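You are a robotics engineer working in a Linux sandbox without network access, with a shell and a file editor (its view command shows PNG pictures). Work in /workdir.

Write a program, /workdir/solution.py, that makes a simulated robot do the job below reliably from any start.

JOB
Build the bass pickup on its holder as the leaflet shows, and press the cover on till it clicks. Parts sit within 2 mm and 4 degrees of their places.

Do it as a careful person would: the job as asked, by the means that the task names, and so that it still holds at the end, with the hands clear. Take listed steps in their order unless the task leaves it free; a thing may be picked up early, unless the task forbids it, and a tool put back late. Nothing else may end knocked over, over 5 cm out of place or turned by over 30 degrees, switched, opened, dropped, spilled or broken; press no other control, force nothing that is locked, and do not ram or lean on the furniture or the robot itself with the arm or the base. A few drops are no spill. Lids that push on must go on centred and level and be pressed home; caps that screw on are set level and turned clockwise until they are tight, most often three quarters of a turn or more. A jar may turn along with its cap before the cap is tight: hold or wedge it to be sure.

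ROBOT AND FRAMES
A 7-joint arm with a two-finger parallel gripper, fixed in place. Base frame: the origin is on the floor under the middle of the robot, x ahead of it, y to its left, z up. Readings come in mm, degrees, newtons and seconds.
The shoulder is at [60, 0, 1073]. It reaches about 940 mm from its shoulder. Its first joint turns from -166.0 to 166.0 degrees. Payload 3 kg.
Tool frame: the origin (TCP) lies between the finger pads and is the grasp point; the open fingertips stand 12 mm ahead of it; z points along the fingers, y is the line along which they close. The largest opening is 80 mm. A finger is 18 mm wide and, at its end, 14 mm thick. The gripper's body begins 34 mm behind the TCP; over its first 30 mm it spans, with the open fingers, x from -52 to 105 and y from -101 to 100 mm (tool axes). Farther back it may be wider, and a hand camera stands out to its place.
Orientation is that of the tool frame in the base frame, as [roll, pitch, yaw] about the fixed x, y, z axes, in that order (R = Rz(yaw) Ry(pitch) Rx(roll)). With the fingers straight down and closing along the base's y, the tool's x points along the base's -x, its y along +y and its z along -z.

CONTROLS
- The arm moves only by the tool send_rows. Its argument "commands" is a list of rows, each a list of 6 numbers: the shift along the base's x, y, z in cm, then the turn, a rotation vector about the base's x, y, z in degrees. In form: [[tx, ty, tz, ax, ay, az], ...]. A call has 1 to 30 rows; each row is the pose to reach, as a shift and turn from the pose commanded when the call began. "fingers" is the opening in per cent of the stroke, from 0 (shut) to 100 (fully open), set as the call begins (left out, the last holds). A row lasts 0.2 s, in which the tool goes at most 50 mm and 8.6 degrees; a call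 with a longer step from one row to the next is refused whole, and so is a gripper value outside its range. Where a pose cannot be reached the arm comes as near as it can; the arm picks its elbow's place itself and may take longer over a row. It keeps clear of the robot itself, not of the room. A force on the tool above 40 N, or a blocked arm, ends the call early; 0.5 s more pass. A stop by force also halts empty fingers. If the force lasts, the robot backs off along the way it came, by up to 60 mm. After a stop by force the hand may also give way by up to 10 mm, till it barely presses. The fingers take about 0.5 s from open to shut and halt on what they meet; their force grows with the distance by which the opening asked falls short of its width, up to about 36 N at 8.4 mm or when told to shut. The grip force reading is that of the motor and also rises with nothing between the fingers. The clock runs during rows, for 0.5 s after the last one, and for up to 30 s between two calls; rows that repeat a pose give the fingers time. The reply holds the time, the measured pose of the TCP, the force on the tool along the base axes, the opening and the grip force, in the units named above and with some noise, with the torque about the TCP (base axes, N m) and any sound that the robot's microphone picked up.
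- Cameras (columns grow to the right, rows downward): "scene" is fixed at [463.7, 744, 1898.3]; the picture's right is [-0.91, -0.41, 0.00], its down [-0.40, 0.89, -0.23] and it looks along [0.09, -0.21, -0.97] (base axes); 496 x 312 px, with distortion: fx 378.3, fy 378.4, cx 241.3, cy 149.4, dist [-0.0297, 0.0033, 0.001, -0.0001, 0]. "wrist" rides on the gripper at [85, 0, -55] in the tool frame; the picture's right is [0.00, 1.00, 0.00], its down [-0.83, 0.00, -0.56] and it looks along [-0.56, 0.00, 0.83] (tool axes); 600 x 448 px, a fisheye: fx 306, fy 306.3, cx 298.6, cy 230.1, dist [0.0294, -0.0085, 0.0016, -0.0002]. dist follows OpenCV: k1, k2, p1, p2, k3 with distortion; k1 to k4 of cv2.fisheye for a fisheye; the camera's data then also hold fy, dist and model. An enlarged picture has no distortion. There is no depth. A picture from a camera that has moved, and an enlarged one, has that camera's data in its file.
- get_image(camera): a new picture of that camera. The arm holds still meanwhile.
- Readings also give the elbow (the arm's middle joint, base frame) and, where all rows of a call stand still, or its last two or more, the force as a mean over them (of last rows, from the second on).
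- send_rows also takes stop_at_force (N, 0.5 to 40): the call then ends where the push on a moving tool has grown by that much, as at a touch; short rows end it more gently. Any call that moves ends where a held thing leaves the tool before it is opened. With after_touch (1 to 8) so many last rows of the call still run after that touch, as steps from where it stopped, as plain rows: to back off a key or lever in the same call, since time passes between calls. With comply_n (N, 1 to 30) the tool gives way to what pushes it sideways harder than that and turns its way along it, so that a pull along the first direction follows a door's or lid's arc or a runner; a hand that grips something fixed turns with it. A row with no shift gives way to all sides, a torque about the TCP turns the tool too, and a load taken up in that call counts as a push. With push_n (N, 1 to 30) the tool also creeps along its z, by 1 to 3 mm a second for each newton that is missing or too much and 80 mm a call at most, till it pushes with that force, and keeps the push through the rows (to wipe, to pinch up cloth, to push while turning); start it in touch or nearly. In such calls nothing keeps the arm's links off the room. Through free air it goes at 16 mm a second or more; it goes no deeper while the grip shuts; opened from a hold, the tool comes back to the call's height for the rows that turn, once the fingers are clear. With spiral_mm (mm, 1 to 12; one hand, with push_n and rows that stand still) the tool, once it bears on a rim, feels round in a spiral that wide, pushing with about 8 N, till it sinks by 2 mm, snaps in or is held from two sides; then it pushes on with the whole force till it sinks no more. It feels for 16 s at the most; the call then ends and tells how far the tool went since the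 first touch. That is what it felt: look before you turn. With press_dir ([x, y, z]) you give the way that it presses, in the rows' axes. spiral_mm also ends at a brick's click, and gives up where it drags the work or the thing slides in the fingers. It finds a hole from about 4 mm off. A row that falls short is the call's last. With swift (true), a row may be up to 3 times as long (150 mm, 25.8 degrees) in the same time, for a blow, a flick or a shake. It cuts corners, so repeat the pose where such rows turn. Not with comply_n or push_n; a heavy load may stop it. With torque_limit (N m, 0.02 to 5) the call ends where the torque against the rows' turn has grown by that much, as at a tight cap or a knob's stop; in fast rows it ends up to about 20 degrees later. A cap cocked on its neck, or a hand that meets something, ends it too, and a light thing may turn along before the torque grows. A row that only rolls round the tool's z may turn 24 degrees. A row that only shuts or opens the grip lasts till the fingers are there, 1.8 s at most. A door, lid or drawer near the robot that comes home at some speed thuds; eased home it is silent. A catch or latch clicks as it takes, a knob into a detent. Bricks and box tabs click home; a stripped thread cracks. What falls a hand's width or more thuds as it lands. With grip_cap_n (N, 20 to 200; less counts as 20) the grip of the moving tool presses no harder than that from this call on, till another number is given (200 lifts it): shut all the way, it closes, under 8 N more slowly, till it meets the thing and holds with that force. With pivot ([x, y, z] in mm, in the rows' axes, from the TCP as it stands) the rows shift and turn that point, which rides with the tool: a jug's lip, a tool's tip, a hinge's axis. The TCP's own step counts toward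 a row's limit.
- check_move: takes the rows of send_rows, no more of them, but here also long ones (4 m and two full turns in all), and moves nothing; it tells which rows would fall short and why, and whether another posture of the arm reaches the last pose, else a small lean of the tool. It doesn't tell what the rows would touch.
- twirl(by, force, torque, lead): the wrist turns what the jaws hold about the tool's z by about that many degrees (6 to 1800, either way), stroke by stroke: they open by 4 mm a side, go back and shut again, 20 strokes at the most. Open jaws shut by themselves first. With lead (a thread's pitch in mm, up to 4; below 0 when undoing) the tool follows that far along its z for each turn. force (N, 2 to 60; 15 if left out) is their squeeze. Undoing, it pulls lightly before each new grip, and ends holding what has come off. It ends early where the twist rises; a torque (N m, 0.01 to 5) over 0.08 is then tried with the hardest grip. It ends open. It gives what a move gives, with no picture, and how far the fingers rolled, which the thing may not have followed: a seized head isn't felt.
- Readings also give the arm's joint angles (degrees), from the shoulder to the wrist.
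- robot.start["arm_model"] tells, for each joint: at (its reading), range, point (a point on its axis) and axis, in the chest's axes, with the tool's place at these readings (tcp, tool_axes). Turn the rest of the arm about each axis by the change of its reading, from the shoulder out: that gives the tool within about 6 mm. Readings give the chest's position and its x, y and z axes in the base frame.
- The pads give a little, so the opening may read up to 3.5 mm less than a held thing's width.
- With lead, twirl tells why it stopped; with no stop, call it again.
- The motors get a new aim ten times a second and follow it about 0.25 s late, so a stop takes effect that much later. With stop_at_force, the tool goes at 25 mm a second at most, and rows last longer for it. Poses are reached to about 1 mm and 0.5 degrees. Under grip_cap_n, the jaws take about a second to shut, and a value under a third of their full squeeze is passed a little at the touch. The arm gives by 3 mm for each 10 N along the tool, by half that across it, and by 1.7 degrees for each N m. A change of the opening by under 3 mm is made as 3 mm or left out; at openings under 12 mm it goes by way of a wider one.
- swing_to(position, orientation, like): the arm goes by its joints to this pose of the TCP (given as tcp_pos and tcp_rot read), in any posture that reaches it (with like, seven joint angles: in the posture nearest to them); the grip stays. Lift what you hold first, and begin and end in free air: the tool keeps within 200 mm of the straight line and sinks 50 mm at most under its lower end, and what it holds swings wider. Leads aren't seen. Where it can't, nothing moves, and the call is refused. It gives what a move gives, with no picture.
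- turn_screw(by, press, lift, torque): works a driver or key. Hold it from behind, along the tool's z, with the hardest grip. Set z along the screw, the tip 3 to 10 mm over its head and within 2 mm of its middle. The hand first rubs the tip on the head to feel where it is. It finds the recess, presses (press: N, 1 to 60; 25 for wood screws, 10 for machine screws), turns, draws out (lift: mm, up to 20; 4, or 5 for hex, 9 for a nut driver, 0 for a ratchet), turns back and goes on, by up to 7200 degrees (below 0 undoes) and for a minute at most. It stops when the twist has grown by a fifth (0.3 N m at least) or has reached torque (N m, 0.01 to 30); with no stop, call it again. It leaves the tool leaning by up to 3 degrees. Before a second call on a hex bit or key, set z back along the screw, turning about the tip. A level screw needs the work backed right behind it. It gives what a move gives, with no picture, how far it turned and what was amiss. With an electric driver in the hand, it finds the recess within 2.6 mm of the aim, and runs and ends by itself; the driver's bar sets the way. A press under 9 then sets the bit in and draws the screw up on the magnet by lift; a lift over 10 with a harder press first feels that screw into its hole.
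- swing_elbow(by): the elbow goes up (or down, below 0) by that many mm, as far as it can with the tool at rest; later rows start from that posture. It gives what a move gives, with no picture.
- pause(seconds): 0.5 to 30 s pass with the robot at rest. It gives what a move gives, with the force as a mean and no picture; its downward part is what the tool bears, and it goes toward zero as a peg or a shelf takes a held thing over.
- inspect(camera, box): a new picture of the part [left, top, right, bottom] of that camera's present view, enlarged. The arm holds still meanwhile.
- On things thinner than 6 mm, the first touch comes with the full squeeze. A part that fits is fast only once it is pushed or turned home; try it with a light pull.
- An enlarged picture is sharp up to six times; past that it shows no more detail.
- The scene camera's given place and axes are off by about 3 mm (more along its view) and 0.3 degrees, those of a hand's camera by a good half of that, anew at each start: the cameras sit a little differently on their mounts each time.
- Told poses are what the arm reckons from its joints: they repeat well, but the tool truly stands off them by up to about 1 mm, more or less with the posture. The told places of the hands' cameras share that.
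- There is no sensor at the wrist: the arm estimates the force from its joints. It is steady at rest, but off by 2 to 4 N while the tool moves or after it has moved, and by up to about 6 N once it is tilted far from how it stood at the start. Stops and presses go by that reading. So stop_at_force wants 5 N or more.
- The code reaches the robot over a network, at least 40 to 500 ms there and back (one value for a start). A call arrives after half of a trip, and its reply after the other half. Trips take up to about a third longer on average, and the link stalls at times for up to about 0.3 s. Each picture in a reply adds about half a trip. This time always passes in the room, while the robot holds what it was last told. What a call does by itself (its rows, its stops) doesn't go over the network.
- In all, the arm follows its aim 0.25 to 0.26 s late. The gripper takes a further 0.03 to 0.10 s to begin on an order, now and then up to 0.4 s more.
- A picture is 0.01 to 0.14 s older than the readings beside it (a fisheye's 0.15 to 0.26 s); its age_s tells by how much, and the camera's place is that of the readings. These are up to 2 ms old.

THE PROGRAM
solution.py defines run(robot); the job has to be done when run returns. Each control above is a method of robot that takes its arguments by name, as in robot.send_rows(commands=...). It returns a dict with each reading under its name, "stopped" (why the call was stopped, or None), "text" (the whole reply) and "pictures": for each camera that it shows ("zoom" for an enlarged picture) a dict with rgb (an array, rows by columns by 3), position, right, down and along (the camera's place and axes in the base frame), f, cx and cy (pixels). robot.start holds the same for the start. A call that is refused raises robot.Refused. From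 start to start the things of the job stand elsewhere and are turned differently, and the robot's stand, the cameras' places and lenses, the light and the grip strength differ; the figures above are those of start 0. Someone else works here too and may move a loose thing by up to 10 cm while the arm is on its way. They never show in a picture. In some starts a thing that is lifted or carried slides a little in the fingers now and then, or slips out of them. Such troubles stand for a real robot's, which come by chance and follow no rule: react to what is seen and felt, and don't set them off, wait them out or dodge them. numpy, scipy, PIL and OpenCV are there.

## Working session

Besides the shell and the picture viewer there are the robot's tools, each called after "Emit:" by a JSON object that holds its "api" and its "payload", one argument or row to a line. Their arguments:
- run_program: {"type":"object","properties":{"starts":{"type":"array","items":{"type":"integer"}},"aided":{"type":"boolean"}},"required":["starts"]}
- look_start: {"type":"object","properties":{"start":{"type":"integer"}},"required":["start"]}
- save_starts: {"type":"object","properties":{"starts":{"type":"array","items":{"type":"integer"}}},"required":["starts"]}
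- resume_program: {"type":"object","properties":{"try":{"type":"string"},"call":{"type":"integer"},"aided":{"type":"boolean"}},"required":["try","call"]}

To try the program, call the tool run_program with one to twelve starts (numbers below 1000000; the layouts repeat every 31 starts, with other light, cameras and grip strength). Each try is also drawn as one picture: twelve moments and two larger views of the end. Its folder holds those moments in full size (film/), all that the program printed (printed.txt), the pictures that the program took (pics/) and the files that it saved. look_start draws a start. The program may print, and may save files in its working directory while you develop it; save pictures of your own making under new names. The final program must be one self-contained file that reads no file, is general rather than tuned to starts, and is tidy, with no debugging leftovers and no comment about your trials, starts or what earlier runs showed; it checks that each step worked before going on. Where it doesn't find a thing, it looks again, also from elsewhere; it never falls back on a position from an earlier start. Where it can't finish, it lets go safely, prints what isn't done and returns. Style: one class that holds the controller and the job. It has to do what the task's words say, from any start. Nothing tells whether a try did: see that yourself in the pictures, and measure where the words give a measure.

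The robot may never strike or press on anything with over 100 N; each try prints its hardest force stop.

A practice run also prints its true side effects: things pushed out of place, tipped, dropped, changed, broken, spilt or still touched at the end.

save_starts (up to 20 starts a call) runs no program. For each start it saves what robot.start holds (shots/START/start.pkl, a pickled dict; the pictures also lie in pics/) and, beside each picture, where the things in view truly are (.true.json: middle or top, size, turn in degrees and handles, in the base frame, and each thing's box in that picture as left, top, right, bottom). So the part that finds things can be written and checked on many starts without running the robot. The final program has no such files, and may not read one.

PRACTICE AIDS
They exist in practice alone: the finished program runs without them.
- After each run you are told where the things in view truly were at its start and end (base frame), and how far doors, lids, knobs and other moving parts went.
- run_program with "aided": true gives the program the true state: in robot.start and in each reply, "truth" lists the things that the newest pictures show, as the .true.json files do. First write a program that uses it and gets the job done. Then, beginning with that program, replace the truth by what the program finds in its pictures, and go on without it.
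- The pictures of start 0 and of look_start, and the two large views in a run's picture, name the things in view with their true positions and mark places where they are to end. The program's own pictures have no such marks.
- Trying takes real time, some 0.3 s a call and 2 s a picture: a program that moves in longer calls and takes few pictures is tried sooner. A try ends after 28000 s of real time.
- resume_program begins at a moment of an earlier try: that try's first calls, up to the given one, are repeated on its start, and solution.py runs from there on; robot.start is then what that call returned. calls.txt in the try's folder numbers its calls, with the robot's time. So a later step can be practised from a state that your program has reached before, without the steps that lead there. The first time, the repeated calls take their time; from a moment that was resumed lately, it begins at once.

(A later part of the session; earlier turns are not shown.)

```bash
cd /workdir; cat src/a_geometry.py src/b_shapes.py
```

```text
"""Builds a bass pickup on its holder: baseplate, magnet, coil, four pole pieces, cover.

Units are mm, degrees and newtons. A pose is a 4 x 4 matrix in the robot's base frame.
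"""
import re
from contextlib import suppress
from functools import cache
from heapq import heappop, heappush
from itertools import chain, cycle, islice, product
from types import SimpleNamespace as Record

import cv2
import numpy as np
from numpy.linalg import inv, norm
from scipy.spatial.transform import Rotation

BENCH = 900.0
AHEAD, LEFT, UP = np.eye(3)
SIDES = (1, -1)


# ---------------------------------------------------------------- geometry

def unit(v):
    return v / np.maximum(norm(v, axis=-1, keepdims=True), 1e-12)


def pose(place=(0, 0, 0), turn=(0, 0, 0)):
    """The pose with this place and this rotation vector."""
    T = np.eye(4)
    T[:3, :3] = Rotation.from_rotvec(turn, degrees=True).as_matrix()
    T[:3, 3] = place
    return T


def apply(T, points):
    return points @ T[:3, :3].T + T[:3, 3]


def nudged(T, step):
    """T shifted by step[:3] and turned about its own origin by step[3:], in base axes."""
    moved = pose(turn=step[3:]) @ T
    moved[:3, 3] = T[:3, 3] + step[:3]
    return moved


def step_between(A, B):
    """The step with which nudged(A, step) is B."""
    turn = Rotation.from_matrix(B[:3, :3] @ A[:3, :3].T).as_rotvec(degrees=True)
    return np.r_[B[:3, 3] - A[:3, 3], turn]


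def raised(T, height):
    return pose(UP * height) @ T


def about(point, turn):
    """The turn about an axis through the point."""
    return pose(point, turn) @ pose(-point)


def tilt(T):
    return np.degrees(np.arccos(np.clip(T[2, 2], -1, 1)))


def heading(v):
    return np.degrees(np.arctan2(v[1], v[0]))


def levelled(T):
    return pose(T[:3, 3], UP * heading(T[:3, 0]))


# ---------------------------------------------------------------- shapes
# An edge is a row of sample points: place, direction, and the normals of its two faces.
# A shape has its origin in the middle of its underside and its length along x.

def line(a, b, normal, other_normal, step=2.0):
    a, b = np.array(a, float), np.array(b, float)
    count = max(2, round(norm(b - a) / step))
    places = a + (np.arange(count)[:, None] + 0.5) / count * (b - a)
    return np.c_[places, np.tile(np.r_[unit(b - a), normal, other_normal], (count, 1))]


def arc(centre, radius, up=1, out=1, span=(0, 360), step=1.5):
    first, last = np.radians(span)
    count = max(2, round((last - first) * radius / step))
    angles = first + (last - first) * (np.arange(count) + 0.5) / count
    spokes = np.c_[np.cos(angles), np.sin(angles), 0 * angles]
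    return np.c_[centre + radius * spokes, np.cross(UP, spokes),
                 np.tile(UP * up, (count, 1)), spokes * out]


def rim(centre, hx, hy, radius=0.4, up=1, step=2.0):
    """The edge round a level rectangle with rounded corners."""
    x, y, edges = hx - radius, hy - radius, []
    for s in SIDES:
        if x > 1:
            edges.append(line((-x, s * hy, 0), (x, s * hy, 0), UP * up, LEFT * s, step))
        if y > 1:
            edges.append(line((s * hx, -y, 0), (s * hx, y, 0), UP * up, AHEAD * s, step))
    if radius > 2:
        for k, corner in enumerate([(x, y, 0), (-x, y, 0), (-x, -y, 0), (x, -y, 0)]):
            edges.append(arc(corner, radius, up, span=(90 * k, 90 * k + 90), step=step))
    return np.vstack(edges) + np.r_[centre, np.zeros(9)]


def block(x, y, hx, hy, bottom, top):
    return x, y, (bottom + top) / 2, hx, hy, (top - bottom) / 2


def shape(name, edges, blocks, rods=(), **more):
    """Edges show in pictures, blocks fill the solid, rods (x, y, bottom, top, radius) are round."""
    edges, blocks = np.vstack(edges), np.array(blocks, float).reshape(-1, 6)
    return Record(name=name, edges=edges, middles=blocks[:, :3], halves=blocks[:, 3:], rods=rods,
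                  size=abs(edges[:, :3]).max(0), **more)


def middle(form, T):
    return apply(T, UP * form.size[2] / 2)


def plate_shape():
    edges, blocks = [], [block(0, 0, 44.5, 16.5, 0, 2), block(0, 0, 56.5, 5, 0, 2)]
    for z, up in ((2, 1), (0, -1)):
        body, ears = rim((0, 0, z), 46.4, 16.5, 6.5, up), rim((0, 0, z), 58, 6.5, 5.4, up)
        edges += [body[abs(body[:, 1]) > 7.3], ears[abs(ears[:, 0]) > 47.4]]
    for s in SIDES:
        edges += [arc((s * 52, 0, 2), 2.15, out=-1, step=0.8), arc((s * 39, 0, 16.2), 0.67, step=0.8)]
        blocks.append(block(s * 39, 0, 1.2, 1.2, 2, 15.5))
        for x, y, hx, hy in ((33.35, 0, 0.75, 4), (21.8, 7.7, 5, 0.75), (21.8, -7.7, 5, 0.75)):
            edges.append(rim((s * x, y, 6.1), hx, hy, step=1.2))
            blocks.append(block(s * x, y, hx, hy, 2, 5.8))
    return shape("baseplate", edges, blocks, [(s * 39, 0, 2, 13, 1.5) for s in SIDES])


def magnet_shape():
    edges = [rim((0, 0, 6), 32, 6.25), rim((0, 0, 0), 32, 6.25, up=-1)]
    edges += [line((32 * s, -6, z), (32 * s, 6, z), UP * up, AHEAD * s, 1)
              for s in SIDES for z, up in ((6, 1), (0, -1))]
    edges += [line((32 * s, 6.25 * t, 0), (32 * s, 6.25 * t, 6), AHEAD * s, LEFT * t, 1.5)
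              for s, t in product(SIDES, SIDES)]
    return shape("magnet", edges, [block(0, 0, 32, 6.25, 0, 6)])


def coil_shape():
    edges = [rim((0, 0, z), 43, 12.5, 9.4, up) for z, up in ((13.5, 1), (12.6, -1), (0, -1))]
    edges += [arc((x, 0, 13.5), 5.05, out=-1) for x in POLE_PLACES]
    edges += [arc((s * 39, 0, 13.5), 1.97, out=-1, step=1) for s in SIDES]
    blocks = [block(0, 0, hx, hy, 0, 13.8) for hx, hy in ((34, 12.5), (40, 9.5), (43, 4))]
    return shape("coil", edges, blocks)


def pole_shape():
    edges = []
    for up, end in ((1, 19.05), (-1, 0)):
        face, waist = arc((0, 0, end), 4.05, up, step=0.8), arc((0, 0, end - up * 1.1), 4.74, up, step=0.9)
        face[:, 9:] = 0.85 * face[:, 9:] + 0.53 * face[:, 6:9]
        waist[:, 6:9] = 0.85 * waist[:, 9:] + 0.53 * waist[:, 6:9]
        edges += [face, waist]
    blocks = [block(0, 0, hx, hy, 0, 19.05) for hx, hy in ((3.7, 2), (2, 3.7))]
    return shape("pole piece", edges, blocks, [(0, 0, 1.1, 18, 4.74)])


def cover_shape():
    edges = [rim((0, 0, 23.4), 45.4, 14.8, 5.95), rim((0, 0, 22.8), 46, 15.4, 6.55),
             rim((0, 0, 0), 46, 15.4, 6.55, up=-1)]
    edges += [arc((x, 0, 23.4), 5.2, out=-1) for x in POLE_PLACES]
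    corners = [(39.45 * s, 8.85 * t, 0, 22.8, 6.55) for s, t in product(SIDES, SIDES)]
    return shape("cover", edges, [block(0, 0, 41, 15.4, 0, 22.8), block(0, 0, 46, 10.5, 0, 22.8)], corners)


def holder_shape():
    edges = [rim((0, 0, 21.3), 70, 36, 1.5, step=3), rim((0, 0, 0), 70, 36, 1.5, up=-1, step=3)]
    blocks = [block(0, 0, 70, 36, -20, 21.3)]
    for s, tab in zip(SIDES, CLAMP_TABS):
        edges += [tab[abs(tab[:, 1]) > 37], arc((s * 52, 0, 29.7), 0.58, step=0.4)]
        blocks += [block(0, s * 47, 11.2, 11.2, -20, 3), block(0, s * 47, 3.5, 3.5, -20, 6),
                   block(s * 52, 0, 1.2, 1.2, 21, 29)]
    return shape("holder", edges, blocks, [(s * 52, 0, 22.5, 26, 1.6) for s in SIDES])


def board_shape():
    slabs = [(0, 45, 105, 9), (67, 36, 32, 17), (-5.5, 40, 5, 17), (-65.5, 40, 5, 17)]
    edges = [rim((0, y, top), hx, hy, step=3) for y, hx, hy, top in slabs]
    return shape("parts board", edges, [block(0, y, hx, hy, -20, top) for y, hx, hy, top in slabs])


def leaflet_shape():
    """A leaning sheet in its own plane, y up its face: border, grid and the darkest drawings."""
    edges = [rim((0, 155, 0), 210, 152, step=12), rim((151, 68.5, 0), 45, 23.5, step=6)]
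    edges += [line((-202, y, 0), (202, y, 0), UP, UP, 16) for y in (143, 276)]
    edges += [line((x, 10, 0), (x, 276, 0), UP, UP, 16) for x in (-101, 0, 101)]
    for centre in ((-151.5, 208, 0), (50.5, 74, 0)):
        corners = np.add(centre, [(-45, 2, 0), (-21, 26, 0), (45, -1, 0), (21, -26, 0)])
        edges += [line(a, b, UP, UP, 6) for a, b in zip(corners, np.roll(corners, 1, 0))]
    return shape("leaflet", edges, [block(0, 155, 211, 153, -8, 0), block(0, 100, 200, 100, -170, 0)])


def solid(name, blocks, step):
    """A shape made of blocks alone."""
    edges = []
    for row in blocks:
        centre, half = np.array(row[:3]), np.array(row[3:])
        for axis, s, t in product(range(3), SIDES, SIDES):
            ends = centre + half * np.roll([(-1, s, t), (1, s, t)], axis, 1)
            edges += [line(*ends, UP, UP, step), np.c_[ends, np.zeros((2, 9))]]
    return shape(name, edges, blocks)


@cache
def fingers_shape(opening, stroke=0):
    """Both fingers in the tool's frame, with the room they sweep in closing by stroke."""
    steps = ((8.8, -stroke / 2, 14.3, -6, 12), (10, 9, 20, -15, -6), (11, 11, 26, -37, -15))
    return solid("fingers", [block(0, s * (opening + inner + outer) / 2, hx, (outer - inner) / 2, back, front)
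                             for s in SIDES for hx, inner, outer, back, front in steps], 4)


def pads_shape(opening):
    """The edges of the finger pads that the wrist camera sees."""
    ends = [((8.8, 9.27, -4.5), (8.8, 9.27, 7)), ((7, 8.25, -5.67), (-7, 8.25, -5.67)),
            ((6.56, 1, 11.2), (6.76, 9, 11.2)), ((-8.7, 0.7, -5.67), (-8.7, 7.5, -5.67)),
            ((8.8, 0.7, -5.67), (8.8, 9, -5.67)), ((8.8, -0.15, -5), (8.8, -0.15, 0)),
            ((-8.7, -0.15, -5), (-8.7, -0.15, 0))]
    edges = [line(*(np.array(pair) + LEFT * opening / 2) * (1, s, 1), AHEAD, AHEAD, 0.6)
             for pair in ends for s in SIDES]
    return shape("pads", edges, [block(0, 0, 0, 0, 0, 0)])


POLE_PLACES = (-28.5, -9.5, 9.5, 28.5)
CLAMP_TABS = [rim((0, s * 47, 3), 11.2, 11.2) for s in SIDES]
PLATE, MAGNET, COIL, POLE, COVER = plate_shape(), magnet_shape(), coil_shape(), pole_shape(), cover_shape()
HOLDER, BOARD, LEAFLET = holder_shape(), board_shape(), leaflet_shape()
PALM = solid("palm", [block(0, 0, 21, 101, -46, -35), block(0, 0, 31, 103, -105, -46),
                      block(-27, 0, 27, 15, -85, -43)], 12)
CAMERA = solid("camera", [block(83, 0, 15, 14, -80, -51), block(103, 0, 5, 14, -80, -60),
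                          block(55, 0, 30, 8, -100, -72)], 12)
LEAN = pose(turn=(60, 0, 0))
```

```bash
cd /workdir; cat src/c_vision.py
```

```text
# ---------------------------------------------------------------- vision

def make_view(rgb, T, f, centre, covers=()):
    """A pinhole picture; covers are things that hid parts of it."""
    opponent = np.float32([[0.33, 1.1, 0.55], [0.34, -1.1, 0.55], [0.33, 0, -1.1]])
    image = cv2.GaussianBlur(np.float32(rgb) @ opponent, (0, 0), 0.7)
    return Record(rgb=rgb, image=image, T=T, f=f, centre=np.array(centre), covers=list(covers))


def camera_pose(picture):
    axes = np.transpose([picture["right"], picture["down"], picture["along"]])
    return pose(picture["position"], Rotation.from_matrix(axes).as_rotvec(degrees=True))


def project(view, points):
    local = (points - view.T[:3, 3]) @ view.T[:3, :3]
    return local[..., :2] / np.maximum(local[..., 2:], 1) * view.f + view.centre


def sample(image, pixels):
    return cv2.remap(image, np.float32(pixels), None, cv2.INTER_LINEAR, borderMode=cv2.BORDER_REPLICATE)


def inside(view, pixels, margin):
    return ((pixels > margin) & (pixels < np.array(view.rgb.shape[1::-1]) - 1 - margin)).all(-1)


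def hidden(points, eye, form, shrink):
    """Which points the shape's blocks hide from the eye, all in the shape's frame."""
    rays = (eye - points + 1e-9)[:, None]
    mid = (form.middles - points[:, None]) / rays
    half = np.maximum(form.halves - shrink, 0) / abs(rays)
    enter, leave = (mid - half).max(2), (mid + half).min(2)
    return ((enter < leave) & (leave > 0) & (enter < 1)).any(1)


def unhidden(view, points, covers=()):
    seen = inside(view, project(view, points), 4)
    for cover in [*view.covers, *covers]:
        back = inv(cover.T)
        seen[seen] = ~hidden(apply(back, points[seen]), apply(back, view.T[:3, 3]), cover.shape, -0.5)
    return seen


def edges_facing(form, T, eye):
    """Places and directions of the edge points that the shape at T shows to the eye."""
    eye, edges = apply(inv(T), eye), [form.edges]
    for x, y, bottom, top, radius in form.rods:
        front = unit((eye - (x, y, 0)) * (1, 1, 0))
        for side in np.outer(SIDES, np.cross(UP, front) * radius):
            edges.append(line(side + (x, y, bottom), side + (x, y, top), front, front, 1.2))
    places, along, normal, other = np.hsplit(np.vstack(edges), 4)
    rays = unit(eye - places)
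    facing = np.sort([(normal * rays).sum(1), (other * rays).sum(1)], 0)
    blunt = abs((normal * other).sum(1) - 0.8) < 0.15
    shown = np.where(blunt, facing[0] * facing[1] < 0, facing[1] > 0.08)
    shown &= (abs((along * rays).sum(1)) < 0.97) & ~hidden(places + rays * 0.3, eye, form, 0.35)
    return apply(T, places[shown]), along[shown] @ T[:3, :3].T


def outline(form, T, view, covers=()):
    """Places and directions of the edge points that show in the view, and how many face it."""
    places, along = edges_facing(form, T, view.T[:3, 3])
    seen = unhidden(view, places, covers)
    return places[seen], along[seen], len(places)


def edges_near(view, places, along, reach):
    """For each edge point: the direction across it, offsets of picture edges, their strength, px/mm."""
    pixels = project(view, places)
    tangent = unit(project(view, places + along * 0.1) - pixels)
    across = unit(np.cross(along, places - view.T[:3, 3]))
    normal = tangent[:, ::-1] * (1, -1)
    scale = ((project(view, places + across * 0.1) - pixels) * normal).sum(1) * 10
    normal, scale = normal * np.sign(scale)[:, None], abs(scale)
    span = max(reach * np.median(scale), 2)
    step = max(0.5, span / 12)
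    steps = np.arange(-np.ceil(span / step) - 2, np.ceil(span / step) + 3) * step
    taps = np.arange(-2, 3) * np.clip(np.median(scale) * 0.3, 0.7, 2)
    probes = pixels[:, None] + normal[:, None] * steps[:, None]
    profile = np.mean([sample(view.image, probes + tangent[:, None] * tap) for tap in taps], 0)
    slope = norm(profile[:, 2:] - profile[:, :-2], axis=2) / (2 * step)
    before, peak, after = slope[:, :-2], slope[:, 1:-1], slope[:, 2:]
    shift = np.clip(0.5 * (before - after) / np.minimum(before - 2 * peak + after, -1e-6), -0.5, 0.5)
    strength = np.where((peak >= before) & (peak > after), peak ** 2 / (peak ** 2 + 9), 0)
    return across, (steps[2:-2] + step * shift) / scale[:, None], strength, scale


def fit(form, T, views, reaches, spread, covers=(), expected=None, frame=np.eye(4)):
    """Fits the shape's edges to the views. Returns the pose and the share of edges that agree.

    reaches: how far from the edges each round searches; spread: how far the pose may
    lie from the expected one, as shifts and turns along the frame's axes.
    """
    expected = T if expected is None else expected
    axes = np.kron(np.eye(2), frame[:3, :3]) / spread
    stiffness = axes @ axes.T
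    for reach in reaches:
        found, facing = [], 0
        for view in views:
            places, along, count = outline(form, T, view, covers)
            facing += count
            if len(places) > 5:
                across, offsets, strength, scale = edges_near(view, places, along, reach)
                levers = np.c_[across, np.radians(np.cross(places - T[:3, 3], across))]
                found.append((levers, offsets, strength, scale))
        if not found:
            return T, 0.0
        step, pull = np.zeros(6), stiffness @ step_between(T, expected)
        for softness in (0.6, 0.45, 0.3, 0.25):
            matrix, vector, agreement = stiffness, pull, []
            for levers, offsets, strength, scale in found:
                width = np.maximum(reach * softness, 0.6 / scale)
                weights = strength / (1 + ((offsets - (levers @ step)[:, None]) / width[:, None]) ** 2) ** 2
                best = np.arange(len(weights)), weights.argmax(1)
                agreement.append(weights[best])
                weighted = levers.T * (0.1 * weights[best] / width ** 2)
                matrix, vector = matrix + weighted @ levers, vector + weighted @ offsets[best]
            step = np.linalg.solve(matrix, vector)
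        T = nudged(T, step)
    agreement = np.concatenate(agreement)
    return T, float(agreement.sum() / max(len(agreement), 0.3 * facing))


def bird_view(views, frame, half_x, half_y, grain):
    """Joins views from one place, the widest first, into one that looks straight down on frame."""
    xs, ys = np.arange(-half_x, half_x, grain), np.arange(half_y, -half_y, -grain)
    ground = apply(frame, np.dstack([*np.meshgrid(xs, ys), np.zeros((len(ys), len(xs)))]))
    picture = None
    for view in views:
        pixels = project(view, ground)
        tile = sample(np.float32(view.rgb), pixels)
        border = np.minimum(pixels, np.array(view.rgb.shape[1::-1]) - 1 - pixels).min(2)
        if picture is None:
            picture = tile
        elif (border > 0).any():
            gain = np.median(((picture[..., 2] + 1) / (tile[..., 2] + 1))[border > 0])
            blend = np.float32(np.clip(border / 12, 0, 1))[..., None]
            picture += blend * (tile * gain - picture)
    eye = apply(inv(frame), views[0].T[:3, 3])
    centre = (eye[0] + half_x) / grain, (half_y - eye[1]) / grain
    return make_view(picture, frame @ pose(eye, (180, 0, 0)), eye[2] / grain, centre, views[0].covers)


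def edge_field(view, blur):
    """Edge density, whatever the contrast, as cosine and sine of twice the edges' angle."""
    dx, dy = (cv2.Sobel(view.image, -1, *order, scale=1 / 8) for order in ((1, 0), (0, 1)))
    xx, yy, xy = (dx * dx).sum(2), (dy * dy).sum(2), (dx * dy).sum(2)
    level = cv2.GaussianBlur(xx + yy, (0, 0), 2) + 6
    field = np.dstack([yy - xx, -2 * xy]) / level[..., None]
    return cv2.GaussianBlur(field, (0, 0), blur) * blur / 2


def propose(form, stance, view, grain, turns, count):
    """Where in a bird view the shape, posed as stance over the bench, matches best."""
    height = view.T[2, 3] - BENCH
    stride = grain * view.f / height
    field = edge_field(view, 0.8 * stride)
    rows, columns = (np.array(field.shape[:2]) / stride).astype(int)
    places, along = edges_facing(form, stance, UP * 1e4)
    places, along = (a[::max(1, len(a) // 80)] for a in (places, along))
    pad = int(norm(places[:, :2], axis=1).max() / grain) + 2
    grid = np.dstack(np.meshgrid(np.arange(-pad, columns + pad), np.arange(-pad, rows + pad))) * stride
    levels, bins = np.round(places[:, 2] / 2) * 2, np.radians(np.arange(16) * 22.5)
    layers = {}
    for z in set(levels):
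        pixels = view.centre + (grid - view.centre) * height / (height - z)
        layer = cv2.remap(field, np.float32(pixels), None, cv2.INTER_LINEAR)
        layers[z] = [np.clip(layer @ np.float32([np.cos(a), np.sin(a)]), -0.2, 0.6) for a in bins]
    best, best_turn = np.full((rows, columns), -1e3, np.float32), np.zeros((rows, columns))
    for turn in turns:
        to_picture = view.T[:3, :2].T @ pose(turn=UP * turn)[:3, :3]
        shifts = np.round(places[:, :2] @ to_picture[:, :2].T / grain).astype(int) + pad
        kinds = np.round(heading(to_picture @ along.T) / 11.25).astype(int) % 16
        score = np.zeros_like(best)
        for (u, v), kind, z in zip(shifts, kinds, levels):
            score += layers[z][kind][v:v + rows, u:u + columns]
        best_turn[score > best] = turn
        best = np.maximum(best, score)
    found = []
    for _ in range(count):
        v, u = np.unravel_index(best.argmax(), best.shape)
        place = apply(view.T, np.r_[(np.array([u, v]) * stride - view.centre) / view.f, 1] * height)
        found.append((pose(place, UP * best_turn[v, u]) @ stance, best[v, u] / len(places)))
        cv2.circle(best, (int(u), int(v)), max(4, pad // 4), -1e3, -1)
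    return found


def match(form, poses, view, blur):
    """How well the edges of a flat shape match the view at each of many poses."""
    field, scores = edge_field(view, blur), []
    for some in np.array_split(np.float32(poses), len(poses) // 2000 + 1):
        turned = some[:, :3, :3].transpose(0, 2, 1)
        places = form.edges[:, :3] @ turned + some[:, None, :3, 3]
        pixels = project(view, places)
        x, y = unit(project(view, places + form.edges[:, 3:6] @ turned) - pixels).transpose(2, 0, 1)
        c, s = sample(field, pixels).transpose(2, 0, 1)
        agreement = np.clip(c * (x * x - y * y) + s * 2 * x * y, -0.2, 0.6)
        scores.append((agreement * inside(view, pixels, 2)).mean(1))
    return np.concatenate(scores)


def tones(view):
    """Maps from 0 to 1 of how much greyer and how much darker than the bench each pixel is."""
    colour = np.log(cv2.GaussianBlur(np.float32(view.rgb), (0, 0), 1.2) + 8)
    bright = colour[::4, ::4][colour[::4, ::4].mean(2) > np.median(colour[::4, ::4].mean(2))]
    colour -= np.median(bright, 0)
    grey = np.clip((colour[..., 2] - colour[..., 0]) / 0.14, 0, 1)
    return grey, np.clip((-colour.mean(2) - 0.4) / 0.3, 0, 1)


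def pixel_hull(view, points):
    return cv2.convexHull(np.int32(project(view, points)))


def contrast(form, T, view, tone):
    """How much more of the tone lies just within the shape's outline than round it."""
    places, along = edges_facing(form, T, T[:3, 3] + UP * 1e4)
    out = unit(np.cross(UP, along))
    out *= np.sign(((places - middle(form, T)) * out).sum(1))[:, None]
    within, around = sample(tone, project(view, np.array([places - 2.5 * out, places + 6 * out])))
    return within.mean() - around.mean()
```

```bash
cd /workdir; cat src/d_arm.py src/e_parts.py
```

```text
# ---------------------------------------------------------------- room and arm

ARM_SPARE = 8
STRAIGHTEST_ELBOW = 40
LIMIT_MARGIN = np.array([6, 6, 6, 6, 8, 6, 14])
SWIVELS = np.array([0, -20, 20, -40, 40, -55, 55, -68, 68, -78, 78, -87, 87])
DOWN = pose(turn=(180, 0, 0))


def thing(form, T, **more):
    return Record(shape=form, T=T, **more)


def points_of(body):
    return apply(body.T, body.shape.edges[:, :3])


def distance(points, body):
    """Signed distance of each point from the body's blocks."""
    beyond = abs(apply(inv(body.T), points)[..., None, :] - body.shape.middles) - body.shape.halves
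    return (norm(np.maximum(beyond, 0), axis=-1) + np.minimum(beyond.max(-1), 0)).min(-1)


def gap(body, others, enough=12.0):
    """The least distance of the body from the others, told up to enough."""
    least = enough
    for other in others:
        if norm(body.T[:3, 3] - other.T[:3, 3]) > norm(body.shape.size) + norm(other.shape.size) + enough:
            continue
        for a, b in ((body, other), (other, body)):
            points = points_of(a)
            near = (abs(apply(inv(b.T), points)) < b.shape.size + enough).all(1)
            if near.any():
                least = min(least, distance(points[near], b).min())
    return least


def lowest(body):
    return points_of(body)[:, 2].min()


def arm_model(start):
    """Joint axes, and balls (link, centre, radius) that enclose the arm, at the model's own posture."""
    told, chest = start["arm_model"], np.array(start["chest position"])
    points, axes = chest + told["point"], unit(np.array(told["axis"]))
    tool = pose(chest + told["tcp"])
    tool[:3, :3] = Rotation.from_matrix(np.transpose(told["tool_axes"])).as_matrix()
    shoulder, elbow, wrist, flange = points[[1, 3, 4, 6]]
    out = unit(flange - wrist - axes[6] * ((flange - wrist) @ axes[6]))
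    balls = [(2, shoulder + axes[2] * d, 58) for d in (130, 175, 220)]
    balls += [(2, elbow + axes[3] * d, 55) for d in (-58, -20, 20, 58)]
    balls += [(2, (elbow + shoulder + axes[2] * 240) / 2 - axes[3] * 30, 55),
              (3, (elbow + wrist - axes[4] * 310) / 2 + axes[3] * 30, 55)]
    balls += [(4, wrist - axes[4] * back + axes[5] * aside, radius) for back, aside, radius in (
        (300, 0, 57), (260, 0, 56), (220, 10, 53), (185, 45, 43), (150, 70, 35), (115, 78, 35),
        (80, 82, 37), (45, 82, 42), (0, 80, 50), (0, 35, 52), (0, -5, 52))]
    balls += [(5, wrist + out * ahead + axes[6] * down, 47)
              for ahead, down in ((44, 0), (88, -35), (88, 5), (88, 45))]
    balls += [(6, apply(tool, np.array([0, y, -128])), 46) for y in (-40, 0, 40)]
    links, centres, radii = map(np.array, zip(*balls))
    return Record(at=np.array(told["at"]), limits=np.array(told["range"]), points=points, axes=axes,
                  tool=tool, links=links, centres=np.c_[centres, np.ones(len(balls))], radii=radii + ARM_SPARE)


def link_frames(arm, postures):
    """For each posture, how each of the seven links has moved from the model's posture."""
    T, frames = np.eye(4), []
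    for angles, point, axis in zip((np.atleast_2d(postures) - arm.at).T, arm.points, arm.axes):
        joint = np.tile(np.eye(4), (len(angles), 1, 1))
        joint[:, :3, :3] = Rotation.from_rotvec(np.outer(angles, axis), degrees=True).as_matrix()
        joint[:, :3, 3] = point - joint[:, :3, :3] @ point
        T = T @ joint
        frames.append(T)
    return np.stack(frames, 1)


def tool_poses(arm, postures):
    return link_frames(arm, postures)[:, 6] @ arm.tool


def arm_gap(arm, postures, bodies, enough=50):
    """For each posture, the arm's least distance from the bench and the bodies, told up to enough."""
    centres = np.einsum("nkij,kj->nki", link_frames(arm, postures)[:, arm.links, :3], arm.centres)
    distances = centres[..., 2] - BENCH
    for body in bodies:
        near = norm(centres - body.T[:3, 3], axis=2) < norm(body.shape.size) + arm.radii + enough
        distances[near] = np.minimum(distances[near], distance(centres[near], body))
    return np.minimum((distances - arm.radii).min(1), enough)


def follow(arm, postures, goals, keep_swivel=False):
    """The postures in which the arm comes from the given ones to the tool poses, and which hold."""
    postures, goals = np.array(postures, float), np.asarray(goals)
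    for _ in range(20):
        frames = link_frames(arm, postures)
        tools = frames[:, 6] @ arm.tool
        turns = Rotation.from_matrix(goals[:, :3, :3] @ tools[:, :3, :3].transpose(0, 2, 1)).as_rotvec()
        errors = np.c_[(goals - tools)[:, :3, 3] / 300, turns]
        if abs(errors).max() < 1e-4:
            break
        axes = np.einsum("nkij,kj->nki", frames[..., :3, :3], arm.axes)
        points = np.einsum("nkij,kj->nki", frames[..., :3, :3], arm.points) + frames[..., :3, 3]
        effects = np.concatenate([np.cross(axes, tools[:, None, :3, 3] - points) / 300, axes], 2)
        effects[:, 2] *= not keep_swivel
        damping = np.eye(6) * (1e-4 + 0.05 * (errors ** 2).sum(1))[:, None, None]
        pulls = np.linalg.solve(effects.transpose(0, 2, 1) @ effects + damping, errors[..., None])
        steps = (effects @ pulls)[..., 0]
        postures += np.degrees(steps / np.maximum(1, 2 * abs(steps).max(1, keepdims=True)))
        postures[:, 3] = np.maximum(postures[:, 3], 30)
    if keep_swivel:
        centre = arm.limits[6].mean()
        postures[:, 6] = (postures[:, 6] - centre + 180) % 360 - 180 + centre
    free = (postures > arm.limits[:, 0] + LIMIT_MARGIN) & (postures < arm.limits[:, 1] - LIMIT_MARGIN)
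    return postures, free.all(1) & (norm(errors, axis=1) < 1e-3) & (postures[:, 3] > STRAIGHTEST_ELBOW)


def postures_for(arm, goals, swivel):
    """Elbow-up postures for the tool poses with the third joint at swivel, and which of them hold."""
    postures = np.add([0, 30, 0, 85, 0, 70, 0], np.outer(swivel, [-0.45, 0, 1, 0, -0.3, 0, 0]))
    postures[:, 0] += heading((goals[:, :3, 3] - arm.points[0]).T)
    postures[:, 6] = heading((goals[:, :3, :1] * tool_poses(arm, postures)[:, :3, :2]).sum(1).T)
    return follow(arm, postures, goals, keep_swivel=True)


# ---------------------------------------------------------------- parts: finding, gripping, seating

def grip(width, offsets, tip, top, frame=np.eye(4), firm=True):
    """A way to hold a part: the pads close along frame's y, and overlap it from tip to top.

    A grip that is not firm serves only to bring the part to a better place.
    """
    return Record(width=width, least=max(0.5, width - 4.3), offsets=offsets, tip=tip, top=top, frame=frame,
                  firm=firm, hangs=False)


def end_grip(width, offset, tip, top, stance, lands=np.eye(4)):
    """A way to hang a part that has tipped over from one end, and to lay it down rolled by a quarter turn."""
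    way = grip(width, (offset, -offset), tip, top, inv(stance), firm=False)
    way.least, way.hangs, way.lands = 0.5, True, lands
    return way


def spins(step, flip=False):
    turns = [pose(turn=UP * angle) for angle in range(0, 360, step)]
    return turns + [pose(UP * flip, AHEAD * 180) @ T for T in turns if flip]


ORDER = [PLATE, MAGNET, COIL, POLE, POLE, POLE, POLE, COVER]
QUARTER = pose(turn=UP * 90)
PLATE_ON_POSTS = [pose((0, 0.7 * s, 12.5), AHEAD * 138 * s) for s in SIDES]
PLATE_ON_EDGE = pose((0, 1, 16.5), AHEAD * 90)
MAGNET_ON_EDGE = pose((0, 3, 6.25), AHEAD * 90)
COIL_ON_SIDE = pose((0, 6.9, 12.5), AHEAD * 90)
COVER_ON_SIDE = [pose((0, 11.7 * s, 15.4), AHEAD * 90 * s) for s in SIDES]
COVER_ON_TOP = pose(UP * 23.4, AHEAD * 180)
POLE_LYING = pose((-9.5, 0, 4.76), LEFT * 90)

# base: what the part is set on; seats: its places there; entry: how far over its seat it first touches;
# drop: how far over its seat it is let go; proud: how far it stands out till it is pressed home;
# alike: turns that leave it the same; pitch: the tool's best pitch; lean: how aslant it may be set down;
# searches: stance, grain, turn step and count of matches; tumbles: further stances that a fall may leave it in;
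# sure: the score that a close look needs; doubt: the share of its score that counts if it has tipped over;
# catches: places along its top by which a finger can draw it along.
KINDS = {
    PLATE.name: Record(
        base=HOLDER, seats=[(0, 0, 22)], entry=8, drop=0, proud=0, alike=spins(180), pitch=10, lean=3,
        grips=[grip(16.9, (-21.8, 21.8), 2.6, 6.1)]
        + [grip(3, (0,), 7, 15, pose(AHEAD * 39) @ turn, firm=False) for turn in spins(45)]
        + [end_grip(11.5, 56, 8.5, 24.5, PLATE_ON_EDGE)],
        searches=[(pose(UP * 10), 1.5, 4, 3)], tumbles=PLATE_ON_POSTS, sure=0.33, doubt=0.65, catches=()),
    MAGNET.name: Record(
        base=PLATE, seats=[(0, 0, 2)], entry=4.5, drop=0, proud=0, alike=spins(180, 6), pitch=20, lean=55,
        grips=[grip(12.5, (0, -4, 4), 0.8, 6), grip(12.5, (-14, 14, -23, 23, -29, 29), 0.8, 6, firm=False),
               grip(64, (0, -4, 4), 0.8, 6, QUARTER, firm=False),
               grip(64, (0, -4, 4), 2, 12.5, inv(MAGNET_ON_EDGE) @ QUARTER, firm=False),
               grip(6, (0, -12, 12, -24, 24), 3, 12.5, inv(MAGNET_ON_EDGE), firm=False)],
        searches=[(pose(UP * 8), 1.2, 5, 20), (raised(MAGNET_ON_EDGE, 2), 1.2, 5, 20)],
        tumbles=[], sure=0.45, doubt=1, catches=(0, -20, 20)),
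    COIL.name: Record(
        base=PLATE, seats=[(0, 0, 8)], entry=8.5, drop=0, proud=0, alike=spins(180, 13.8), pitch=20, lean=3,
        grips=[grip(25, (0, -12, 12, -24, 24), 0.8, 13.8), end_grip(13.8, 30, 8, 25, COIL_ON_SIDE)],
        searches=[(pose(), 1.2, 4, 4), (pose(UP * 30), 1.2, 4, 2)],
        tumbles=[COIL_ON_SIDE], sure=0.36, doubt=0.8, catches=POLE_PLACES),
    POLE.name: Record(
        base=COIL, seats=[(x, 0, 0) for x in POLE_PLACES], entry=14, drop=4, proud=0, alike=spins(15, 19.05),
        pitch=28, lean=12,
        grips=[grip(9.5, (0, -3, 3, 5, -5), 10.8, 18.4), grip(9.5, (0, -6, 6), 0.8, 6, inv(POLE_LYING), firm=False)],
        searches=[(pose(), 0.7, 180, 60), (POLE_LYING, 1, 12, 150)], tumbles=[], sure=0.48, doubt=0.8, catches=()),
    COVER.name: Record(
        base=COIL, seats=[(0, 0, -6)], entry=20.5, drop=0, proud=4, alike=spins(180), pitch=10, lean=3,
        grips=[grip(30.8, (0, -12, 12, -24, 24), 9, 22.8), end_grip(23.4, 39, 9, 30.8, COVER_ON_SIDE[0])]
        + [end_grip(30.8, 32, 6, 23.4, COVER_ON_TOP, side) for side in COVER_ON_SIDE],
        searches=[(pose(), 1.2, 4, 4), (pose(UP * 35), 1.2, 4, 2)],
        tumbles=[*COVER_ON_SIDE, COVER_ON_TOP], sure=0.3, doubt=0.6, catches=POLE_PLACES),
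}
PAD = np.array([(x, 0, z) for x in np.linspace(-8.8, 8.8, 12) for z in np.linspace(-6, 12, 12)])
LEANS = [(0, 0, 0), (18, 0, 0), (-18, 0, 0), (0, 11, 0), (0, -11, 0), (0, 26, 0), (0, -26, 0)]
PITCHES = (-32, -27, -20, -10, 0, 10, 20, 28, 36, 43, 48, 55)


def grasp_pose(way, offset, pitch):
    """The tool's pose in the part's frame."""
    lean = DOWN @ pose(turn=LEFT * pitch)
    pad = apply(lean, PAD)
    lift = way.tip - pad[:, 2].min()
    return way.frame @ pose((offset - pad[pad[:, 2] + lift < way.top, 0].mean(), 0, lift)) @ lean


def tip_pose(pitch):
    """The tool's pose that rests the fingertips on the origin."""
    return DOWN @ pose(turn=LEFT * pitch) @ pose((8.8 * (pitch > 0), 0, -12))


def hook_pose(pitch, roll):
    """The tool's pose that puts the outer corner of one open finger lowest, on the origin."""
    return DOWN @ pose(turn=AHEAD * roll) @ pose(turn=LEFT * pitch) @ pose((8.8, -51 * np.sign(roll), -12))


def hand(T, opening, stroke=0):
    return [thing(fingers_shape(round(opening * 2) / 2, stroke), T), thing(PALM, T), thing(CAMERA, T)]


def room_for(bodies, others):
    """The least distance of the bodies from the others and from the bench."""
    return min(min(gap(body, others), lowest(body) - BENCH) for body in bodies)


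def grounded(form, T, place=(0, 0, 0)):
    """T shifted so that the shape rests on the bench with its middle over the place."""
    return pose(UP * (BENCH - lowest(thing(form, T))) + (place - middle(form, T)) * (1, 1, 0)) @ T


def setting_down(form, pick):
    """How the grasp best sets the part on the bench: upright if it can, else as it lay.

    Gives a cost, the pose T in which the part is let go, and the pose in which it then rests.
    """
    lay = grounded(form, inv(pick.way.frame))
    return min([Record(cost=100, T=lay, rests=lay), *(hangings if pick.way.hangs else pitchings)(form, pick)],
               key=lambda option: option.cost)


def pitchings(form, pick):
    """Ways to set the part down upright, or nearly so, by pitching the hand."""
    for pitch in range(-40, 65, 2):
        T = DOWN @ pose(turn=LEFT * pitch) @ inv(pick.grasp)
        if lean_of(T) < KINDS[form.name].lean:
            T = grounded(form, T)
            fall = max(0, 0.5 - room_for(hand(T @ pick.grasp, pick.way.width), []))
            if (flaw := lean_of(T) + 6 * fall) < KINDS[form.name].lean:
                yield Record(cost=flaw + 0.4 * max(0, pitch - 44), T=raised(T, fall), rests=grounded(form, squared(T)))


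def hangings(form, pick):
    """Ways to stand the part aslant on its free end, from where it comes down in a better stance."""
    flat, end = grounded(form, pick.way.lands), -np.sign(pick.grasp[0, 3])
    for slant in (40, 45, 50, 55, 60):
        T = about(AHEAD * end * form.size[0] + UP * BENCH, LEFT * end * slant) @ flat
        if room_for(hand(T @ pick.grasp, 80), []) > 6 and tilt(T @ pick.grasp) > 110:
            yield Record(cost=0.5 * slant + 0.6 * max(0, 136 - tilt(T @ pick.grasp)), T=T, rests=flat)


def squeezes(form, T, way):
    """How the part at T may turn in its own frame as the pads close: not at all, or till it no longer leans aside."""
    frame = T @ way.frame
    roll = heading(frame[2, [2, 1]])
    if abs(roll) < 5 or way.width > 40 or form is PLATE and not way.hangs:
        return [np.eye(4)]
    return [np.eye(4), way.frame @ about(UP * (way.tip + way.top) / 2, AHEAD * -roll) @ inv(way.frame)]


def is_upright(form, T):
    return any(tilt(T @ turn) < 45 for turn in KINDS[form.name].alike)


def lean_of(T):
    return min(tilt(T), 180 - tilt(T))


def spun(T, along):
    """A round part's pose, turned about its axis: lying, with its y level; standing, with its x along."""
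    return T @ pose(turn=UP * heading((UP if lean_of(T) > 45 else along) @ T[:3, :3]))


def apart(a, b):
    """How far the middles of two things lie apart, seen from above."""
    return norm((middle(a.shape, a.T) - middle(b.shape, b.T))[:2])


def slid(T, eye, rise):
    """T moved along the line of sight from the eye, so that it comes higher by rise."""
    ray = eye - T[:3, 3]
    return pose(ray * rise / ray[2]) @ T


def settled(part, others):
    """The lowest pose along the line of sight at which the part is clear of the others."""
    for height in (0, 3, 6, 9, 14, 17, 22, 24, 30, 38, 44):
        T = slid(part.T, part.eye, BENCH + height - lowest(part))
        if gap(thing(part.shape, T), others) > -1.6:
            return T
    return part.T


def candidates_for(form, searches, view, known, decoys):
    """Matches of the shape in a bird view, the best first; those at the decoys count less.

    A small part also has to differ in tone from what is round it, above all where it overlaps known things.
    """
    grey, dark = tones(view)
    bright = cv2.findContours(np.uint8(dark < 0.5), cv2.RETR_EXTERNAL, cv2.CHAIN_APPROX_SIMPLE)[0]
    bench = cv2.convexHull(max(bright, key=cv2.contourArea))
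    tone = grey * dark if form is MAGNET else grey * (1 - dark)
    parts = [other for other in known if other.shape.name in KINDS]
    tabs = [apply(other.T, tab[:, :3]) for other in known if other.shape is HOLDER for tab in CLAMP_TABS]
    for points in tabs + [points_of(other) for other in parts] if form is POLE else ():
        cv2.fillConvexPoly(tone, pixel_hull(view, points), 0)
    found = []
    for stance, grain, step, tries in searches:
        for T, score in propose(form, stance, view, grain, range(0, 180, step), tries):
            part, centre = thing(form, T, eye=view.T[:3, 3], searches=searches), middle(form, T)
            part.score = score ** 2 * 0.6 ** sum(apart(part, decoy) < 13 for decoy in decoys)
            if form is MAGNET or form is POLE:
                free = gap(part, known) > 2 or any(norm((tab.mean(0) - centre)[:2]) < 12 for tab in tabs)
                part.score *= contrast(form, T, view, tone) + 0.2 + 0.2 * free
            else:
                part.score *= (0.6 if gap(part, parts) < -2 else 1) * (1 if is_upright(form, T) else 0.8)
            if cv2.pointPolygonTest(bench, project(view, centre), False) < 0:
                part.score *= 0.3
            if part.score > 0.025 and unhidden(view, centre[None])[0]:
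                found.append(part)
    return sorted(found, key=lambda part: -part.score)


def find_parts(view, fixtures, built, decoys, fallen):
    """The best matches in a bird view for the parts not yet built in, each resting on something.

    The parts named in fallen may have tipped over.
    """
    known, found = fixtures + built, []
    for form in (PLATE, COVER, COIL, MAGNET, POLE):
        count = sum(one is form for one in ORDER[len(built):])
        avoided = built + [decoy for decoy in decoys if decoy.shape is form]
        kind = KINDS[form.name]
        searches = kind.searches + [(stance, 1.2, 4, 3) for stance in kind.tumbles if form.name in fallen]
        for part in candidates_for(form, searches, view, known + found, avoided) if count else ():
            twins = [other for other in known + found if other.shape is form]
            if count and all(apart(part, other) > 9 for other in found + twins) and gap(part, twins) > -1:
                part.T = fit(form, part.T, [view], (2, 1.2), (3, 3, 0.5, 0.3, 0.3, 3))[0]
                found.append(part)
                count -= 1
    found.sort(key=lambda part: -part.shape.size[2] * (part.shape is not PLATE))
    for k, part in enumerate(found):
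        part.T = settled(part, known + found[:k])
    return found


def bare_bench(view, parts):
    """A map of how many pixels each spot of a bird view lies from anything but the bench and the given parts."""
    clutter = np.uint8(np.maximum(*tones(view)) > 0.8)
    for part in parts:
        hull = pixel_hull(view, points_of(part))
        cv2.fillConvexPoly(clutter, hull, 0)
        cv2.polylines(clutter, [hull], True, 0, 24)
    clutter = cv2.morphologyEx(clutter, cv2.MORPH_OPEN, np.ones((7, 7)))
    return cv2.distanceTransform(1 - clutter, cv2.DIST_C, 3)


def best_fit(form, starts, views, spread, covers=(), frame=np.eye(4), weigh=lambda T: 1):
    """Fits the shape from each start, then tries round the best fits, which may lie on the wrong edges."""
    def attempt(T, expected, reaches):
        T, score = fit(form, T, views, reaches, spread, covers, expected, frame)
        score *= weigh(T)
        step = np.kron(np.eye(2), frame[:3, :3].T) @ step_between(expected, T) / spread
        return Record(T=T, score=score, merit=score - 0.004 * step @ step, expected=expected)

    results = sorted((attempt(T, T, (3, 2, 1.2, 0.8, 0.5)) for T in starts), key=lambda result: -result.merit)
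    ahead = unit((results[0].T - views[-1].T)[:3, 3] * (1, 1, 0))
    shifts = [pose(ahead * a + UP * b) for a, b in product(np.arange(-3, 4) * 1.3, np.arange(-2, 3) * 1.6)]
    return max((attempt(shift @ best.T, best.expected, (1.2, 0.8, 0.5))
                for best in results[:1 + len(starts) // 30] for shift in shifts), key=lambda result: result.merit)


def fit_leaflet(T, view):
    return fit(LEAFLET, T, [view], (8, 6, 4, 3), (8, 8, 0.5, 0.1, 0.1, 2))


def likelier(plain, odd):
    """The plain fit, unless the odd one is clearly better."""
    return odd if odd.score > plain.score + 0.05 else plain


def squared(T):
    """T turned the least way so that one of its axes is upright."""
    axis = abs(T[2, :3]).argmax()
    turn = Rotation.align_vectors([UP], [T[:3, axis] * np.sign(T[2, axis])])[0]
    return nudged(T, np.r_[0, 0, 0, turn.as_rotvec(degrees=True)])


def guesses(part, view):
    """The part's supposed pose, and the poses near it in which its shape matches the view."""
    form, centre = part.shape, middle(part.shape, part.T)
    bird, poses = bird_view([view], pose((*centre[:2], BENCH)), 110, 110, 0.5), [squared(part.T)]
    for stance, grain, step, _ in part.searches:
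        stance = raised(stance, lowest(part) - BENCH - lowest(thing(form, stance)))
        found = [T for T, _ in propose(form, stance, bird, grain, range(0, 180, step), 30)]
        poses += [T for T in found if norm((middle(form, T) - centre)[:2]) < 12 + form.size[0] / 2][:2]
    return poses


def plausibility(form, views, others):
    """A function that marks down poses at which a part would float or lie in a fixture.

    It also marks down steel that looks wooden, and a part that has tipped over, whose plain outline fits much else.
    """
    fixtures = [other for other in others if other.shape.name not in KINDS]
    greys, spine = [tones(view)[0] for view in views], np.linspace((-0.8, 0, 0.5), (0.8, 0, 0.5), 9) * form.size

    def weigh(T):
        part = [thing(form, T)]
        weight = 1 if room_for(part, fixtures) > -3 and room_for(part, others) < 3.5 else 0.65
        if form is MAGNET or form is POLE:
            steel = max(sample(grey, project(view, apply(T, spine[None]))).mean() for grey, view in zip(greys, views))
            weight *= min(1, 0.4 + steel)
        return weight * (1 if is_upright(form, T) else KINDS[form.name].doubt)

    return weigh


def agreement_with(view, form, T, covers):
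    return fit(form, T, [view], (1.2, 0.8, 0.5), np.full(6, 0.6), covers)[1]


def is_gone(part, view, covers):
    """Whether the view shows the place of an upright part, but not the part."""
    places, _, facing = outline(part.shape, part.T, view, covers)
    shown = is_upright(part.shape, part.T) and len(places) > 0.3 * facing
    return shown and agreement_with(view, part.shape, part.T, covers) < 0.28


def fit_resting(part, views, covers=(), rough=False):
    """Fits a part that lies level or leans; rough also tries other stances, places and heights.

    The score is that of the view that agrees best.
    """
    form, starts, shifts = part.shape, [squared(part.T)], []
    weigh = plausibility(form, views, covers) if rough else lambda T: 1
    if rough:
        levels = [thing(form, T) for T in guesses(part, views[-1])]
        eyes = [part.eye] + [views[-1].T[:3, 3]] * len(levels)
        heights = np.r_[BENCH:max(BENCH + 26, lowest(part) + 8):4]
        starts += [slid(one.T, eye, height - lowest(one)) for one, eye in zip(levels, eyes) for height in heights]
        shifts = [pose((x, y, 0)) @ starts[0] for x, y in product(np.linspace(-7.5, 7.5, 7), repeat=2)]
    plain = best_fit(form, starts + shifts, views, (3, 3, 2.5, 0.3, 0.3, 5), covers, weigh=weigh)
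    turns = LEANS @ levelled(part.T)[:3, :3].T
    starts = [part.T] + [nudged(T, np.r_[0, 0, 0, turn]) for T in starts[1:] + [plain.T] for turn in turns]
    leaning = best_fit(form, starts, views, (3, 3, 3, 6, 6, 5), covers, weigh=weigh)
    if rough:
        starts = [nudged(leaning.T, np.r_[UP * rise, turn / 2]) for rise in (0, -4, 4) for turn in turns]
        leaning = best_fit(form, starts, views, (3, 3, 3, 6, 6, 5), covers, weigh=weigh)
    result = likelier(plain, leaning)
    score = max(agreement_with(view, form, result.T, covers) for view in views)
    return Record(T=result.T, score=score * weigh(result.T))


def fit_held(part, tool, view):
    """Fits a part between the pads, where it was last known to be or where it may have slid or swung."""
    T, frame, play = tool @ part.in_hand, pose(turn=UP * (heading(tool[:3, 1]) - 90)), part.shape.size[0] / 16
    slipped = [nudged(T, np.r_[frame[:3, 0] * along - UP * down, tool[:3, 1] * turn])
               for along, down, turn in product((0, -play, play), (0, 4), (0, -7, 7))]
    swung = [about(apply(tool, UP * 5), tool[:3, 1] * turn) @ raised(T, -down)
             for down, turn in product((0, 4), range(-48, 49, 8))]
    result = best_fit(part.shape, [T], [view], (0.7, 0.5, 0.7, 0.4, 0.6, 0.4), frame=frame)
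    for starts in (slipped, swung):
        result = likelier(result, best_fit(part.shape, starts, [view], (0.5 + play, 0.5, 3, 0.6, 4, 0.6), frame=frame))
    return result
```

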